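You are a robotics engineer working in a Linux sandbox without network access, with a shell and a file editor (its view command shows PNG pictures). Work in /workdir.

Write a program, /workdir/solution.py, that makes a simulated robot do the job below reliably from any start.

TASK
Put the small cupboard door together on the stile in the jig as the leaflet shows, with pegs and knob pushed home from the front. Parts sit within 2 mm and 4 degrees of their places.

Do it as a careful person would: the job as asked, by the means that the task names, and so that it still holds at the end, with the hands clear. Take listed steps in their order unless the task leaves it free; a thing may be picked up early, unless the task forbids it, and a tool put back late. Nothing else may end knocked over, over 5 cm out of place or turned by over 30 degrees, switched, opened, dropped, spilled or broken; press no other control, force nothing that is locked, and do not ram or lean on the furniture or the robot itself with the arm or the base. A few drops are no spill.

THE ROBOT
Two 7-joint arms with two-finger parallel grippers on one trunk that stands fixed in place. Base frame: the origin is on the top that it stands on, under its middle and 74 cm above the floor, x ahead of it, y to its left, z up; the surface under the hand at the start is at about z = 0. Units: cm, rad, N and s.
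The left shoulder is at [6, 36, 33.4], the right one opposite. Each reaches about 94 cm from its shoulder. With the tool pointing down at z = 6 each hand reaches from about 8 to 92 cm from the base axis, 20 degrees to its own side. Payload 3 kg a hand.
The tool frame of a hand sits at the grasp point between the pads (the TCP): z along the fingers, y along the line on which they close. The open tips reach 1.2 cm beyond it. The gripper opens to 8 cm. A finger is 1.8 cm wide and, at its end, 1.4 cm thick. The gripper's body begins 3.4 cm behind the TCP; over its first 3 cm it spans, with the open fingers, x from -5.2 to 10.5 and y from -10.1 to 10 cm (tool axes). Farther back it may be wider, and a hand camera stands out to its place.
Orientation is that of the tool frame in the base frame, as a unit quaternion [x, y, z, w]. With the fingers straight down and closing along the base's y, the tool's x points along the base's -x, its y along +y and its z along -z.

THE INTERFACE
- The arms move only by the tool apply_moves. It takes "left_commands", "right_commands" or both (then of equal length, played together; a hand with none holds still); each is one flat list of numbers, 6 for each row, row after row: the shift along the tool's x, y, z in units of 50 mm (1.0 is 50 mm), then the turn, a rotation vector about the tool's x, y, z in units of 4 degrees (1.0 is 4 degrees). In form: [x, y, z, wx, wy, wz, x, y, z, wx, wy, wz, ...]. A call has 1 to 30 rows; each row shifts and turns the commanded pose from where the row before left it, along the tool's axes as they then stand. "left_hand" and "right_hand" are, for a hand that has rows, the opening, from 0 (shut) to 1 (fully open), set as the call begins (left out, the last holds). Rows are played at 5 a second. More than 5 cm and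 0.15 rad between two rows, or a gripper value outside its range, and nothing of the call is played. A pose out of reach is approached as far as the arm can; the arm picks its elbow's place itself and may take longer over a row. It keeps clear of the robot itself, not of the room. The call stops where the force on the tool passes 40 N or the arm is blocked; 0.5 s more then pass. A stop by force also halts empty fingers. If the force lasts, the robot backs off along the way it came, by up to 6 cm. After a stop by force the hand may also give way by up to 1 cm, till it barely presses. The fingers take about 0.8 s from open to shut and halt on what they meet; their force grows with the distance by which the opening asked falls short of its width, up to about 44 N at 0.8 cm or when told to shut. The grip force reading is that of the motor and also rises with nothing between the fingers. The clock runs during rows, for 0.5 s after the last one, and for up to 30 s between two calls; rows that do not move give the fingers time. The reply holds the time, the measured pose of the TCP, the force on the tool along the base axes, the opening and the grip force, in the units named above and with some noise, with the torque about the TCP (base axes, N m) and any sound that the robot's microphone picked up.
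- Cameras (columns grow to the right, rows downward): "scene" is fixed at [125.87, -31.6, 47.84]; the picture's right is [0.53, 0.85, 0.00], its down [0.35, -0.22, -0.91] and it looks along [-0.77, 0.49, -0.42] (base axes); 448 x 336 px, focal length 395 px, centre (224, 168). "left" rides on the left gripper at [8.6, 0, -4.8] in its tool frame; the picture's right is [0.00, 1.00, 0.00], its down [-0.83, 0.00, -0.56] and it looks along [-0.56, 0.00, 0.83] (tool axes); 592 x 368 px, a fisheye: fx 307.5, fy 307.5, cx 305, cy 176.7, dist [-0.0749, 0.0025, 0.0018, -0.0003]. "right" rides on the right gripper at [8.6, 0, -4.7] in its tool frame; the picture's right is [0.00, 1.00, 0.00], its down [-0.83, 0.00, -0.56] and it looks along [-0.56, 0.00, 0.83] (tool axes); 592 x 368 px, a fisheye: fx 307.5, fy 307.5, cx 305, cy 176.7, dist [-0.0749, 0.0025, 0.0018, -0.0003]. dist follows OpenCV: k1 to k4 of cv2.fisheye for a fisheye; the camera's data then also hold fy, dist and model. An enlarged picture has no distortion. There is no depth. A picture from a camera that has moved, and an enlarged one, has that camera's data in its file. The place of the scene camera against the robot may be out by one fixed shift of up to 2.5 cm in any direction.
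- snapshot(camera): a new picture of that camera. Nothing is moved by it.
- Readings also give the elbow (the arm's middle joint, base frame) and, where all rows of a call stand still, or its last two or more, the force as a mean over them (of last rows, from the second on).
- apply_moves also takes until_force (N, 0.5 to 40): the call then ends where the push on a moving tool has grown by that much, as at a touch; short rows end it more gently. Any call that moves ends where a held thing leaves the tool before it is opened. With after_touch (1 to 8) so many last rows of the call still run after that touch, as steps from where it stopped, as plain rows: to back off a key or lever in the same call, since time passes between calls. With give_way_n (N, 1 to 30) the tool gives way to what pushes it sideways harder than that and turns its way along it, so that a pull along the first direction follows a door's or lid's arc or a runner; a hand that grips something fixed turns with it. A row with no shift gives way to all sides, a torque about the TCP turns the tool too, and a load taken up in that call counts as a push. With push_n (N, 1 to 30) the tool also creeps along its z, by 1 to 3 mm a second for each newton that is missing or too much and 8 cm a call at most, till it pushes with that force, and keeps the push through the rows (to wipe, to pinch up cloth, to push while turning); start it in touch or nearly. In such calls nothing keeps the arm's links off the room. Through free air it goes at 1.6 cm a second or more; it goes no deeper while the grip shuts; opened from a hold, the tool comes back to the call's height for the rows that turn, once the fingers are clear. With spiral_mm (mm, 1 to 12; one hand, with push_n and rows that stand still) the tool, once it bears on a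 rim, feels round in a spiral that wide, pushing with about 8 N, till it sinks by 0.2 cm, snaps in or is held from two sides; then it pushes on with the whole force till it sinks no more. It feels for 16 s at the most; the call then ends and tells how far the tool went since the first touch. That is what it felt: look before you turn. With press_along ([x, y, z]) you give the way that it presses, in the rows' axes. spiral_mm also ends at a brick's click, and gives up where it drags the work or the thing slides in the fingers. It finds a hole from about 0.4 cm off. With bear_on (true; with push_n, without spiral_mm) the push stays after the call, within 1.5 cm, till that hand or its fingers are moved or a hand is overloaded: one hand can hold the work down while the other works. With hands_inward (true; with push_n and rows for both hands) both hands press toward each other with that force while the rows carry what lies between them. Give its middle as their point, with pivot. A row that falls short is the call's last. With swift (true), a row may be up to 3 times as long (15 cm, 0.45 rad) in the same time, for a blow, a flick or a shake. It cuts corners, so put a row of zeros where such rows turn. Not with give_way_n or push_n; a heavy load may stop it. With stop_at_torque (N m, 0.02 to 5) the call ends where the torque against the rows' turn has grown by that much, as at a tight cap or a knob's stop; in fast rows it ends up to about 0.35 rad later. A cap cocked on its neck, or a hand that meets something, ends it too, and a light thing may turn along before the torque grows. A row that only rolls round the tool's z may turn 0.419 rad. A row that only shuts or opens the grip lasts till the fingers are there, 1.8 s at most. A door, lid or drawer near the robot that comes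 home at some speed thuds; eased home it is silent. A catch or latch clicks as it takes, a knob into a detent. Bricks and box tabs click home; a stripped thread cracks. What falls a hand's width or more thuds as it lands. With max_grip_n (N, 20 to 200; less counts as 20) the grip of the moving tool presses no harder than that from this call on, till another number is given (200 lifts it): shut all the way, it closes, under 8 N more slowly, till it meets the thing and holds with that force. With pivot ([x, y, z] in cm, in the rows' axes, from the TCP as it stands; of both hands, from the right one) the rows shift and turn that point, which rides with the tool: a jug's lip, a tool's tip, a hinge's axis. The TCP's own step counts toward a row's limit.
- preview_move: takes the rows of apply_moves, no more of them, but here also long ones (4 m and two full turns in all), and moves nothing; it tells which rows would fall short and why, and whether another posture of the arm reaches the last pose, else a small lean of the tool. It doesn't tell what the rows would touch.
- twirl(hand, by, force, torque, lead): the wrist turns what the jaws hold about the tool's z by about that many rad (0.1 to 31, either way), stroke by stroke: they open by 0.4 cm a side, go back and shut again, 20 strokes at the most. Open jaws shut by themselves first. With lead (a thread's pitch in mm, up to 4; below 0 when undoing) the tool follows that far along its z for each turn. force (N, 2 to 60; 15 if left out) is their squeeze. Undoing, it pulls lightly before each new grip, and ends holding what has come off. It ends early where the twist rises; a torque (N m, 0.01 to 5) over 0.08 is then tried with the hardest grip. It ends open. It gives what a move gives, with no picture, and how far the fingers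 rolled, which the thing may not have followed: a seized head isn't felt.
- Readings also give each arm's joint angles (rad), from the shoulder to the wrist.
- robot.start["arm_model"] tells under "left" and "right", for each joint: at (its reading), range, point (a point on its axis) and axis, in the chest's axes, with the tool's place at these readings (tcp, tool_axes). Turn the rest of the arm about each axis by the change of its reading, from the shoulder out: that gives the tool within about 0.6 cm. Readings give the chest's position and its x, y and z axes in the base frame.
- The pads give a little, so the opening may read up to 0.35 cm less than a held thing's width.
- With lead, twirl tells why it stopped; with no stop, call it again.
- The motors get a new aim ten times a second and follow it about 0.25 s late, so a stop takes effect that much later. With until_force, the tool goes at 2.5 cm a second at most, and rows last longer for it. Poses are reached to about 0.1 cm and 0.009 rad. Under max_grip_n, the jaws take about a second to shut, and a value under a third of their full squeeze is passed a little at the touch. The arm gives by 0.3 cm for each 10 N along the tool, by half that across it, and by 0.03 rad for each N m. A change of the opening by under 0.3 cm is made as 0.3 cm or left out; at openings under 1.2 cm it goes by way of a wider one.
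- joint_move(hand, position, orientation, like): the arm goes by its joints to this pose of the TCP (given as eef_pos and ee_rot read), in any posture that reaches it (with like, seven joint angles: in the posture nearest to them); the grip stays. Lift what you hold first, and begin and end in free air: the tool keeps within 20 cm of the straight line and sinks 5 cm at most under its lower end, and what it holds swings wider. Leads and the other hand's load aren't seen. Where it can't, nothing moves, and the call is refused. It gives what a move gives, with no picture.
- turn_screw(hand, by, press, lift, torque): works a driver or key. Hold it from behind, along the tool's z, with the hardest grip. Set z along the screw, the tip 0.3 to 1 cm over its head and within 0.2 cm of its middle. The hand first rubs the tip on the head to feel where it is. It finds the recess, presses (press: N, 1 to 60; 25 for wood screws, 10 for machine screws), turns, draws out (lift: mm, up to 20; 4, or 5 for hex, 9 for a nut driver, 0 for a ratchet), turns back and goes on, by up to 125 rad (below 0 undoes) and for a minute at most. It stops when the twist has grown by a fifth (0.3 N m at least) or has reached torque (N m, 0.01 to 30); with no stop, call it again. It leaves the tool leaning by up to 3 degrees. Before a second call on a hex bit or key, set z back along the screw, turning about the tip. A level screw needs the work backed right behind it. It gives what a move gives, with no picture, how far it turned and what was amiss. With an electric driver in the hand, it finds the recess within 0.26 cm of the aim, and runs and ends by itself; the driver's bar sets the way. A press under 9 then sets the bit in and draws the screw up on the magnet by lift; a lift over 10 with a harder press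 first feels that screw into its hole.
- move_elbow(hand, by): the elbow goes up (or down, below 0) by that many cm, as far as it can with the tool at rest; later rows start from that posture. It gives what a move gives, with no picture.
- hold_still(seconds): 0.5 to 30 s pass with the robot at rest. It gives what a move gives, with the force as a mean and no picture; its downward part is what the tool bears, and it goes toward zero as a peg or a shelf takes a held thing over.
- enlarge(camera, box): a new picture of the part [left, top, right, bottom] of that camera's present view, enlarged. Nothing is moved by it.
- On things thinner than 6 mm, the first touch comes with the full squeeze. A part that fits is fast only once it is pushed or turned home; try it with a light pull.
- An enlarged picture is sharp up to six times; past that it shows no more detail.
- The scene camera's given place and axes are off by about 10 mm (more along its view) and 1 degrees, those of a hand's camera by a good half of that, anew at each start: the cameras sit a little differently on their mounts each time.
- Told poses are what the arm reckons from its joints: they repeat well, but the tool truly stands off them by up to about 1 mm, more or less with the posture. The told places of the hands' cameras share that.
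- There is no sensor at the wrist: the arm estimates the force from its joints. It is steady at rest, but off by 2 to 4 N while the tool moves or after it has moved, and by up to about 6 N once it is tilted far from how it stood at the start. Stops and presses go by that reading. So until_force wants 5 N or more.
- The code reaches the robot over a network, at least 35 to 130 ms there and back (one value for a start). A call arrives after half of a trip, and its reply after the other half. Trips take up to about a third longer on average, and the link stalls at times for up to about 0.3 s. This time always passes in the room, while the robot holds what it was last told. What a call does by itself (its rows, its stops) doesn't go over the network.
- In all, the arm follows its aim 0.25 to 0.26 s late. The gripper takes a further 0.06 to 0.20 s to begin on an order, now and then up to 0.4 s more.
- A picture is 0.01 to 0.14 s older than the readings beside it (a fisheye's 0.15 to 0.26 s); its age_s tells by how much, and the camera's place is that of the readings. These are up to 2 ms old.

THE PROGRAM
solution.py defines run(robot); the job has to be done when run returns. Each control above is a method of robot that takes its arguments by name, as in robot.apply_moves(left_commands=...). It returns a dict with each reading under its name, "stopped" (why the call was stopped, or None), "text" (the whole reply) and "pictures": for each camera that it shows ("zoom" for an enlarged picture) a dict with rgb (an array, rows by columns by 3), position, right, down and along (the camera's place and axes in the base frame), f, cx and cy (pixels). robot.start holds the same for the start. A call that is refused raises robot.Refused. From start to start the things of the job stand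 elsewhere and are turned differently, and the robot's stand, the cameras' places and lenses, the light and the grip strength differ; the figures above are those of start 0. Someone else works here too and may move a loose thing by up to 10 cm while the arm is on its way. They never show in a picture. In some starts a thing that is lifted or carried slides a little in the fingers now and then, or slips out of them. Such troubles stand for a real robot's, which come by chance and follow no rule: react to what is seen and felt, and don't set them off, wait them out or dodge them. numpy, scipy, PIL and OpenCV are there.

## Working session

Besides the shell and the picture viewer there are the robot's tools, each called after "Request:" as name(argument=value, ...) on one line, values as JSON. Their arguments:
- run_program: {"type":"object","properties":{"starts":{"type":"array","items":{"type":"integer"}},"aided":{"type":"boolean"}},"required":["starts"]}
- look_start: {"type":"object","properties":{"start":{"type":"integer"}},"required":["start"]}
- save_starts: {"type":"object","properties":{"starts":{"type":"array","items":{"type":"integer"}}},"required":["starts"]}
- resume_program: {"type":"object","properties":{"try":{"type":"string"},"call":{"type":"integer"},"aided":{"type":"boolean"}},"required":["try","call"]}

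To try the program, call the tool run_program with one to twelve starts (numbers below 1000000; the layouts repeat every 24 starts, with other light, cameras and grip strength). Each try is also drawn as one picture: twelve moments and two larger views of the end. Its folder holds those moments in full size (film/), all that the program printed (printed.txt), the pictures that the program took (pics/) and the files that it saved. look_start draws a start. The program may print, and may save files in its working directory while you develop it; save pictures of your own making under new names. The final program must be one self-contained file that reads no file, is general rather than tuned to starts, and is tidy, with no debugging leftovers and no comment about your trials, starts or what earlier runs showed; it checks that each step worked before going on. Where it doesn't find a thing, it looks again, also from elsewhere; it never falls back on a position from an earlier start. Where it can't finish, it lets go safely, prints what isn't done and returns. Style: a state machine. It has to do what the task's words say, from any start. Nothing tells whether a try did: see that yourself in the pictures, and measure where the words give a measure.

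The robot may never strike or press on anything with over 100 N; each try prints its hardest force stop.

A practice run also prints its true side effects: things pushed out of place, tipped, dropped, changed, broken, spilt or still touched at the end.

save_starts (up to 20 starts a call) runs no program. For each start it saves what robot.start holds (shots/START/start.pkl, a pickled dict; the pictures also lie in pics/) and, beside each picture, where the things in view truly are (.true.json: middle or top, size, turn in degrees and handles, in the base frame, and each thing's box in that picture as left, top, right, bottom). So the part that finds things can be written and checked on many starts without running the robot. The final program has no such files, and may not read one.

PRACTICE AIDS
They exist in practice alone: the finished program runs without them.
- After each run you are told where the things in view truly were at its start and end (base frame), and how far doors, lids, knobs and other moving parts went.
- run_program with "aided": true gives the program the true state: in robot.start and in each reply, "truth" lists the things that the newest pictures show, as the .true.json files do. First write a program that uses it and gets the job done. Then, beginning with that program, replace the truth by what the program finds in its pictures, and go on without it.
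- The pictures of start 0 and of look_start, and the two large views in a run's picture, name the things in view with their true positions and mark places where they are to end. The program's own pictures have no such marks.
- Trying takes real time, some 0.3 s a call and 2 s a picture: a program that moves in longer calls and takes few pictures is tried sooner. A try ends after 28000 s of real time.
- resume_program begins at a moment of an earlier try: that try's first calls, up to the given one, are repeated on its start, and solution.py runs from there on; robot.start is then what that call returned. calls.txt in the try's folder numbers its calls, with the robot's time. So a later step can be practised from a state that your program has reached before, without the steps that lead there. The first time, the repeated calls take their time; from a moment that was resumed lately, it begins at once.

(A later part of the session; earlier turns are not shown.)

```bash
cd /workdir; ls; wc -l src/*; cat dev/build.sh; cat src/a_geom.py src/b_shapes.py src/c_models.py
```

```text
__pycache__
dev
pics
runs
shots
solution.py
src
start0
   155 src/a_geom.py
   208 src/b_shapes.py
   127 src/c_models.py
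   225 src/d_vision.py
   289 src/e_robot.py
   239 src/f_find.py
   240 src/g_grips.py
   105 src/h_door.py
   296 src/i_bench.py
   421 src/j_job.py
  2305 total
#!/bin/sh
# usage: build.sh [extra files appended before the recorder]; "final" builds without the recorder
cd /workdir
if [ "$1" = final ]; then cat src/*.py | grep -v '# DBG' > solution.py; else cat src/*.py "$@" dev/rec.py > solution.py; fi
python3 -m py_compile solution.py && wc -l solution.py
import collections
import enum
import functools
import itertools
import math

import cv2
import numpy as np
from scipy import ndimage
from scipy.sparse.csgraph import dijkstra
from scipy.spatial.transform import Rotation

# ----------------------------------------------------------------------------
# Geometry helpers (cm, rad; poses are 4 x 4 matrices)
# ----------------------------------------------------------------------------
X, Y, Z = np.eye(3)
DEG = math.pi / 180
inv = np.linalg.inv
norm = np.linalg.norm


def pose(rot=None, pos=(0, 0, 0)):
    m = np.eye(4)
    if rot is not None:
        m[:3, :3] = rot
    m[:3, 3] = pos
    return m


def shift(x=0.0, y=0.0, z=0.0):
    return pose(None, (x, y, z))


def turn(axis, angle):
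    return pose(Rotation.from_rotvec(np.asarray(axis, float) * angle).as_matrix())


def twist(v):
    """Pose from three shifts and a rotation vector, or poses from rows of them."""
    v = np.array(v, float)
    m = np.tile(np.eye(4), v.shape[:-1] + (1, 1))
    m[..., :3, :3], m[..., :3, 3] = Rotation.from_rotvec(v[..., 3:]).as_matrix(), v[..., :3]
    return m


def rotvec(m):
    return Rotation.from_matrix(m[..., :3, :3]).as_rotvec()


def untwist(m):
    return np.concatenate([m[:3, 3], rotvec(m)])


def moved(m, by):
    out = m.copy()
    out[:3, 3] += by
    return out


def carry(m, points):
    return np.asarray(points, float) @ m[:3, :3].T + m[:3, 3]


def unit(v):
    v = np.asarray(v, float)
    return v / np.maximum(norm(v, axis=-1, keepdims=True), 1e-12)


def grid(*axes):
    return np.array(list(itertools.product(*axes)), float)


CORNERS = grid((-1, 1), (-1, 1), (-1, 1))


def frame(z, y, pos):
    """Pose with the given z axis and a y axis as near to y as may be."""
    z = unit(z)
    y = unit(y - z * np.dot(y, z))
    return pose(np.column_stack([np.cross(y, z), y, z]), pos)


def apart(a, b):
    d = untwist(inv(a) @ b)
    return norm(d[:3]), norm(d[3:])


def between(a, b, s):
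    rot = a[:3, :3] @ Rotation.from_rotvec(s * rotvec(inv(a) @ b)).as_matrix()
    return pose(rot, a[:3, 3] + s * (b[:3, 3] - a[:3, 3]))


class Chain:
    """Kinematics of one arm, for many postures at once."""

    def __init__(self, model, chest):
        self.at = np.array(model["at"])
        self.low, self.high = np.array(model["range"]).T
        self.points = carry(chest, model["point"])
        self.axes = unit(np.array(model["axis"]) @ chest[:3, :3].T)
        rot = Rotation.from_matrix(np.array(model["tool_axes"]).T).as_matrix()
        self.tool = chest @ pose(rot, model["tcp"])
        self.skew = np.array([np.cross(np.eye(3), a) for a in self.axes])

    def links(self, q):
        """How each link has moved from the model's posture: (n, 7, 4, 4)."""
        d = np.atleast_2d(q) - self.at
        out = np.zeros((len(d), 7, 4, 4))
        out[:, :, 3, 3] = 1
        rot = (np.eye(3) + np.sin(d)[..., None, None] * self.skew
               + (1 - np.cos(d))[..., None, None] * (self.skew @ self.skew))
        out[:, :, :3, :3] = rot
        out[:, :, :3, 3] = self.points - np.einsum("njab,jb->nja", rot, self.points)
        for j in range(1, 7):
            out[:, j] = out[:, j - 1] @ out[:, j]
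        return out

    def forward(self, q):
        return self.links(q)[:, 6] @ self.tool

    def jacobian(self, q):
        links = self.links(q)
        tool = links[:, 6] @ self.tool
        axes = np.einsum("njab,jb->nja", links[..., :3, :3], self.axes)
        points = np.einsum("njab,jb->nja", links[..., :3, :3], self.points) + links[..., :3, 3]
        slide = np.cross(axes, tool[:, None, :3, 3] - points) / 30
        return tool, np.concatenate([slide, axes], axis=2).transpose(0, 2, 1)

    def solve(self, goals, seeds, steps=40, centre=0.0):
        """Postures for the goals from the seeds, and which of them arrived."""
        q = np.array(seeds, float).reshape(-1, 7)
        goals = np.broadcast_to(goals, (len(q), 4, 4))
        low, high = self.low + 0.04, self.high - 0.04
        for step in range(steps + 1):
            tool, jac = self.jacobian(q)
            err = np.concatenate([(goals[:, :3, 3] - tool[:, :3, 3]) / 30,
                                  rotvec(goals[:, :3, :3] @ tool[:, :3, :3].transpose(0, 2, 1))], axis=1)
            size = norm(err, axis=1)
            if step == steps or (size.max() < 2e-4 and not centre):
                break
            free = np.clip(np.minimum(q - low, high - q) / 0.15, 0.05, 1)
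            weighted = jac * free[:, None, :]
            square = weighted @ jac.transpose(0, 2, 1) + (1e-4 + 0.05 * size ** 2)[:, None, None] * np.eye(6)
            wish = np.zeros_like(q)
            if centre and step < steps - 6:
                wish = centre * (np.exp((self.low - q) / 0.35) - np.exp((q - self.high) / 0.35))
                err = err - np.einsum("nab,nb->na", jac, wish)
            dq = wish + np.einsum("nab,na->nb", weighted, np.linalg.solve(square, err[..., None])[..., 0])
            dq *= np.minimum(1, 0.6 / np.maximum(np.abs(dq).max(axis=1), 1e-9))[:, None]
            q = np.clip(q + dq, low, high)
        return q, size < 2e-3

    def room(self, q):
        """Distance of the nearest joint from its limit."""
        return np.minimum(q - self.low, self.high - q).min(axis=-1)


# ----------------------------------------------------------------------------
# Shapes: boxes (for hiding and for clearance) and edges (for fitting)
# ----------------------------------------------------------------------------
class Boxes:
    """A set of oriented boxes."""

    def __init__(self, poses=(), halves=()):
        self.poses = np.array(poses, float).reshape(-1, 4, 4)
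        self.halves = np.array(halves, float).reshape(-1, 3)

    @staticmethod
    def span(x, y, z):
        low, high = np.sort(np.array([x, y, z], float), axis=1).T
        return Boxes([shift(*(low + high) / 2)], [(high - low) / 2])

    def __add__(self, other):
        return Boxes(np.concatenate([self.poses, other.poses]), np.concatenate([self.halves, other.halves]))

    def __len__(self):
        return len(self.halves)

    def at(self, m):
        return Boxes(m @ self.poses, self.halves)

    def grown(self, by):
        return Boxes(self.poses, np.maximum(self.halves + by, 0.01))

    def only(self, which):
        return Boxes(self.poses[which], self.halves[which])

    def local(self, points):
        """The points in each box's frame: (boxes, points, 3)."""
        return (points[None] - self.poses[:, None, :3, 3]) @ self.poses[:, :3, :3]

    def distances(self, points):
        """Signed distance of each point from each box: (boxes, points)."""
        d = np.abs(self.local(points)) - self.halves[:, None]
        return norm(np.maximum(d, 0), axis=2) + np.minimum(d.max(axis=2), 0)

    def hide(self, eye, points):
        """Which of the points lie behind a box, seen from the eye."""
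        hidden = np.zeros(len(points), bool)
        for m, half in zip(self.poses, self.halves):
            start = (eye - m[:3, 3]) @ m[:3, :3]
            way = (points - eye) @ m[:3, :3]
            way[np.abs(way) < 1e-9] = 1e-9
            middle, width = -start / way, half / np.abs(way)
            enter, leave = (middle - width).max(axis=1), (middle + width).min(axis=1)
            hidden |= (enter < leave) & (enter < 1) & (leave > 0)
        return hidden

    def gaps(self, places, others):
        """For each place of this set, a lower bound of its distance from the other boxes."""
        mine = places[:, None] @ self.poses[None]
        best = np.full(len(places), 5.0)
        if not len(others) or not len(self) or not len(places):
            return best
        near = others.distances(mine[..., :3, 3].reshape(-1, 3)).reshape(len(others), len(places), -1)
        o, n, k = np.nonzero(near - norm(self.halves, axis=1) < 3)
        back = others.poses[o, :3, :3].transpose(0, 2, 1)
        rot = back @ mine[n, k, :3, :3]
        t = np.einsum("nab,nb->na", back, mine[n, k, :3, 3] - others.poses[o, :3, 3])
        a, b, size = others.halves[o], self.halves[k], np.abs(rot)
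        gap = np.maximum((np.abs(t) - a - np.einsum("nab,nb->na", size, b)).max(axis=1),
                         (np.abs(np.einsum("nab,na->nb", rot, t)) - b
                          - np.einsum("nab,na->nb", size, a)).max(axis=1))
        for i, j in itertools.product(range(3), range(3)):
            i1, i2, j1, j2 = (i + 1) % 3, (i + 2) % 3, (j + 1) % 3, (j + 2) % 3
            length = np.hypot(rot[:, i1, j], rot[:, i2, j])
            across = (np.abs(t[:, i2] * rot[:, i1, j] - t[:, i1] * rot[:, i2, j])
                      - a[:, i1] * size[:, i2, j] - a[:, i2] * size[:, i1, j]
                      - b[:, j1] * size[:, i, j2] - b[:, j2] * size[:, i, j1])
            gap = np.where(length > 0.05, np.maximum(gap, across / np.maximum(length, 0.05)), gap)
        np.minimum.at(best, n, gap)
        return best


class Shape:
    """The boxes that fill a thing, and its edges.

    An edge is its two ends, the normals of its two faces and, where the thing stands out
    by its colour, the way toward the warmer side.
    """

    def __init__(self):
        self.boxes = Boxes()
        self.edges = np.zeros((0, 5, 3))
        self.smooth = np.zeros(0, bool)

    def edge(self, a, b, one, two, smooth=False, warm=(0, 0, 0)):
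        self.edges = np.concatenate([self.edges, [[a, b, unit(one), unit(two), unit(warm)]]])
        self.smooth = np.append(self.smooth, smooth)

    def place(self, m):
        self.boxes = self.boxes.at(m)
        self.edges = self.edges @ m[:3, :3].T
        self.edges[:, :2] += m[:3, 3]

    def block(self, x, y, z, skip=None, tone=0, solid=True):
        """A box with its twelve edges, less those round the face whose normal is skip."""
        box = Boxes.span(x, y, z)
        if solid:
            self.boxes += box
        middle, half = box.poses[0, :3, 3], box.halves[0]
        for k, s, t in itertools.product(range(3), (-1, 1), (-1, 1)):
            along, one, two = np.eye(3)[k], s * np.eye(3)[(k + 1) % 3], t * np.eye(3)[(k + 2) % 3]
            if skip is None or max(one @ skip, two @ skip) < 0.5:
                self.edge(middle + (one + two - along) * half, middle + (one + two + along) * half,
                          one, two, warm=-tone * (one + two))

    def mark(self, corners, normal):
        """The closed outline of an opening in a face."""
        for a, b in zip(corners, np.roll(corners, -1, axis=0)):
            self.edge(a, b, normal, normal)

    def hole(self, middle, normal, radius):
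        one = unit(np.cross(normal, X))
        angles = np.arange(20)[:, None] * math.pi / 10
        ring = np.cos(angles) * one + np.sin(angles) * np.cross(normal, one)
        self.mark(np.array(middle) + 1.008 * radius * ring, normal)

    def loft(self, rings, smooth=False, ends=(True, True), tone=0):
        """The skin over rings of corners that follow one another along an axis."""
        rings = np.array(rings, float)
        axis = unit(rings[-1].mean(axis=0) - rings[0].mean(axis=0))
        after = np.roll(rings, -1, axis=1)
        faces = unit(np.cross(after[:-1] - rings[:-1], rings[1:] - rings[:-1]))
        outward = rings[0, 0] + after[0, 0] + rings[1, 0] + after[1, 0] - 2 * (rings[0] + rings[1]).mean(axis=0)
        faces *= np.sign(faces[0, 0] @ outward)
        count = rings.shape[1]
        for r, k in itertools.product(range(len(rings)), range(count)):
            first, last = r == 0, r == len(rings) - 1
            if not last:
                one, two = faces[r, k - 1], faces[r, k]
                self.edge(rings[r, k], rings[r + 1, k], one, two, smooth, -tone * (one + two))
            if (ends[0] or not first) and (ends[1] or not last):
                one, two = -axis if first else faces[r - 1, k], axis if last else faces[r, k]
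                self.edge(rings[r, k], after[r, k], one, two, warm=-tone * (one + two))

    @functools.lru_cache
    def probes(self, depth, count):
        """Points that lie so deep under the skin (outside, if below 0), the most spread out first."""
        rng = np.random.default_rng(0)
        corners = np.concatenate([carry(m, CORNERS * h) for m, h in zip(self.boxes.poses, self.boxes.halves)])
        cloud = rng.uniform(corners.min(axis=0) - 1, corners.max(axis=0) + 1, (30000, 3))
        cloud = cloud[np.abs(self.boxes.distances(cloud).min(axis=0) + depth) < 0.06]
        far, chosen = norm(cloud - cloud.mean(axis=0), axis=1) + 100, []
        for _ in range(count):
            chosen.append(cloud[far.argmax()])
            far = np.minimum(far, norm(cloud - chosen[-1], axis=1))
        return np.array(chosen)

    def turned(self, profile):
        """A lathe-turned thing along y, from pairs of y and radius."""
        angles = np.arange(36) * math.pi / 18
        self.loft([np.column_stack([r * np.cos(angles), np.full(36, y), r * np.sin(angles)])
                   for y, r in profile], smooth=True, tone=1)
        for (y0, r0), (y1, r1) in zip(profile, profile[1:]):
            if abs(y1 - y0) > 0.1:
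                r = min(r0, r1)
                for k in range(4):
                    slab = Boxes.span((-0.92 * r, 0.92 * r), (y0, y1), (-0.38 * r, 0.38 * r))
                    self.boxes += slab.at(turn(Y, k * math.pi / 4))


def oblong(x, y, z):
    return np.array([[x[0], y[0], z], [x[1], y[0], z], [x[1], y[1], z], [x[0], y[1], z]], float)


def both(half, middle=0.0):
    return middle - half, middle + half


class Body:
    """A shape at a pose in the base frame, or riding on another body."""

    def __init__(self, kind, shape, place, base=None):
        self.kind, self.shape, self.base, self.place = kind, shape, base, place

    @property
    def pose(self):
        return self.place if self.base is None else self.base.pose @ self.place

    @pose.setter
    def pose(self, m):
        self.place = m if self.base is None else inv(self.base.pose) @ m

    def ride(self, base):
        m = self.pose
        self.base = base
        self.pose = m

    def lineage(self):
        return [self] + (self.base.lineage() if self.base else [])

    @property
    def boxes(self):
        return self.shape.boxes.at(self.pose)

    @property
    def middle(self):
        return self.pose[:3, 3]


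def boxes_of(bodies):
    return sum((b.boxes for b in bodies), Boxes())


# ----------------------------------------------------------------------------
# The things of the job. Board frame: x along the stiles, y from the door's
# front to its back, z up from the table.
# ----------------------------------------------------------------------------
DECK = 1.4                                   # top of the board
HINGE_AT = shift(0, 5, 6)                    # the hinge stile in the board frame
JOINTS = (-10.0, 0.0, 10.0)                  # mortises along a stile
SOCKETS = [(-25.0, y) for y in (-10.0, -1.0, 8.0)]
SOCKET_TOP = 4.0
PANEL_RACKS = [(25.0, 4.0), (25.0, 11.5)]
PEG_CRADLES = [(x, -11.5) for x in (18.5, 23.0, 27.5, 32.0)]
KNOB_CRADLE = (25.0, -4.5)
CRADLE_TOP = 3.2
SHANK = 1.9                                  # length of a peg's or the knob's shank
GROOVE = 0.32                                # half the width of a groove
HOLE = 0.3                                   # from a stile's middle to its holes
RACKS = {"stile": [shift(0, -11, 3) @ turn(X, math.pi)], "panel": [shift(x, y, 6.45) for x, y in PANEL_RACKS],
         "peg": [shift(x, y, CRADLE_TOP) for x, y in PEG_CRADLES], "knob": [shift(*KNOB_CRADLE, CRADLE_TOP)]}
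LEAFLET_SLOPE = shift(0, 0, 0.15) @ turn(X, 60.5 * DEG)


def stile_shape(holes, foot=-1.6):
    """Mortises and groove toward +z."""
    s = Shape()
    s.block(both(13), both(1), (foot, 1.6), tone=1)
    s.boxes = (Boxes.span(both(13), both(1), (foot, 1.0)) + Boxes.span(both(13), (-1, -0.42), (foot, 1.6))
               + Boxes.span(both(13), (0.42, 1), (foot, 1.6)))
    side = [(-11.04, 0.42), (-8.96, 0.42), (-8.96, GROOVE), (-1.04, GROOVE), (-1.04, 0.42)]
    side += [(-x, y) for x, y in side[::-1]]
    s.mark([(x, y, 1.6) for x, y in side] + [(x, -y, 1.6) for x, y in side[::-1]], Z)
    for face in (-1, 1):
        for x in (-11.04, -8.96, -1.04, 1.04, 8.96, 11.04):
            s.edge((x, face * GROOVE, 1.6), (x, face * GROOVE, 1.0), -face * Y, -face * Y)
        for x in holes:
            s.hole((x, face, HOLE), face * Y, 0.33 if x else 0.38)
    return s


def rail_shape(grooves=()):
    """Length along z, width along x, with grooves on the named sides."""
    s = Shape()
    s.block(both(1.6), both(1), both(4.5), tone=1)
    for end in (-1, 1):
        s.boxes += Boxes.span(both(1), both(0.4), (4.4 * end, 6.8 * end))
        s.loft([oblong(both(1), both(0.4), 4.5 * end), oblong(both(1), both(0.4), 6.75 * end),
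                oblong(both(0.85), both(0.25), 6.9 * end)], ends=(False, True), tone=1)
        for face in (-1, 1):
            s.hole((0, 0.4 * face, (6.1 - HOLE) * end), face * Y, 0.335)
    for side, y in itertools.product(grooves, both(GROOVE)):
        s.edge((1.6 * side, y, -4.5), (1.6 * side, y, 4.5), side * X, side * X)
        for end in (-1, 1):
            s.edge((1.6 * side, y, 4.5 * end), (side, y, 4.5 * end), end * Z, end * Z)
    return s


def panel_shape():
    """Height along z, width along x, a raised field on both faces."""
    s = Shape()
    s.block(both(3.92), both(0.25), both(5.05), tone=1)
    s.boxes += Boxes.span(both(2.25), both(0.65), both(3.4)) + Boxes.span(both(2.65), both(0.45), both(3.8))
    return s


def pin_shape(head, radius):
    """The shank along +y from the shoulder at the origin."""
    s = Shape()
    s.turned(head + [(0, radius), (SHANK - 0.15, radius), (SHANK, radius - 0.15)])
    return s


def board_shape():
    s = Shape()
    s.boxes += Boxes.span(both(35), both(17), (0, DECK))
    for a, b in zip(oblong(both(35), both(17), DECK), np.roll(oblong(both(35), both(17), DECK), -1, axis=0)):
        s.edge(a, b, Z, Z, warm=np.cross(b - a, Z))
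    s.block(both(14), (2.8, 7.2), (DECK, 5.2), skip=-Z)
    s.block(both(14), (6.03, 7.2), (5.2, 7.2), skip=-Z)
    for x, y in SOCKETS:
        s.block(both(2.4, x), both(1.6, y), (DECK, SOCKET_TOP), skip=-Z)
        s.mark(oblong(both(1.05, x), both(0.44, y), SOCKET_TOP), Z)
    for (x, y), side in itertools.product(PANEL_RACKS, (-1, 1)):
        s.block((x + 3.03 * side, x + 4.83 * side), both(1.1, y), (DECK, 3.9), skip=-Z, solid=False)
        for inner, across in ((4.0, both(1.1, y)), (3.03, (y - 1.1, y - 0.3)), (3.03, (y + 0.3, y + 1.1))):
            s.boxes += Boxes.span((x + inner * side, x + 4.83 * side), across, (DECK, 3.9))
    for (x, y), side in itertools.product(PEG_CRADLES + [KNOB_CRADLE], (-1, 1)):
        s.block((x + 0.33 * side, x + 0.8 * side), (y + 0.4, y + 1.7), (DECK, CRADLE_TOP), skip=-Z)
    for x, y in PEG_CRADLES:
        s.boxes += Boxes.span(both(0.25, x), (y - 0.9, y - 0.3), (DECK, 2.55))
    s.boxes += Boxes.span(both(0.25, KNOB_CRADLE[0]), both(0.3, KNOB_CRADLE[1] - 1.65), (DECK, 2.1))
    return s


def leaflet_shape():
    """The sheet rises from its front edge, at the origin, toward +y."""
    s = Shape()
    s.mark(oblong(both(21), (0, 29.7), 0), Z)
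    s.boxes += Boxes.span(both(21), (0, 30.3), (-0.5, 0))
    s.place(LEAFLET_SLOPE)
    for y in (3, 7, 11, 15):
        s.boxes += Boxes.span(both(21), (y, 19.3), (0, 1.7 * y))
    return s


BOARD, LEAFLET = board_shape(), leaflet_shape()
HINGE_STILE, KNOB_STILE = stile_shape(JOINTS[::2], foot=-0.8), stile_shape(JOINTS)
RAIL, END_RAIL, MIDDLE_RAIL, PANEL = rail_shape(), rail_shape([1]), rail_shape([-1, 1]), panel_shape()
PEG = pin_shape([(-1.2, 0.45), (-0.95, 0.65), (0, 0.65)], 0.3)
KNOB = pin_shape([(-2.4, 0.6), (-2.0, 1.1), (-1.3, 1.1), (-0.7, 0.55), (0, 0.9)], 0.35)

# The hand in its tool frame: body, flange, wrist knob, counter box, camera and its stalk.
HAND = (Boxes.span(both(2.1), (-10.2, 10.2), (-11, -3.4)) + Boxes.span(both(3.1), both(6), (-11.5, -7))
        + Boxes.span(both(4.2), both(4.2), (-17, -11.3)) + Boxes.span((-5.2, -2), both(1.8), (-8.5, -4.5))
        + Boxes.span((0, 9), both(2.4), (-16, -11.5)).at(turn(Z, 225 * DEG))
        + Boxes.span(both(1.6), both(1.6), both(1.4)).at(shift(9.6, 0, -7) @ turn(Y, -34 * DEG))
        + Boxes.span((2, 9), both(0.6), (-10, -7)))
CAMERA_MOUNT = frame(np.array([-0.562, 0, 0.827]), np.array([-0.827, 0, -0.562]), (8.6, 0, -4.75))


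def fingers(gap):
    boxes = Boxes()
    for side in (-1, 1):
        boxes += Boxes.span(both(0.9), (side * gap / 2, side * (gap / 2 + 1.4)), (-1.0, 1.2))
        boxes += Boxes.span(both(1.0), (side * (gap / 2 + 0.6), side * (gap / 2 + 2.0)), (-1.9, -0.9))
        boxes += Boxes.span(both(1.1), (side * (gap / 2 + 1.1), side * (gap / 2 + 2.65)), (-3.5, -1.9))
    return boxes
```

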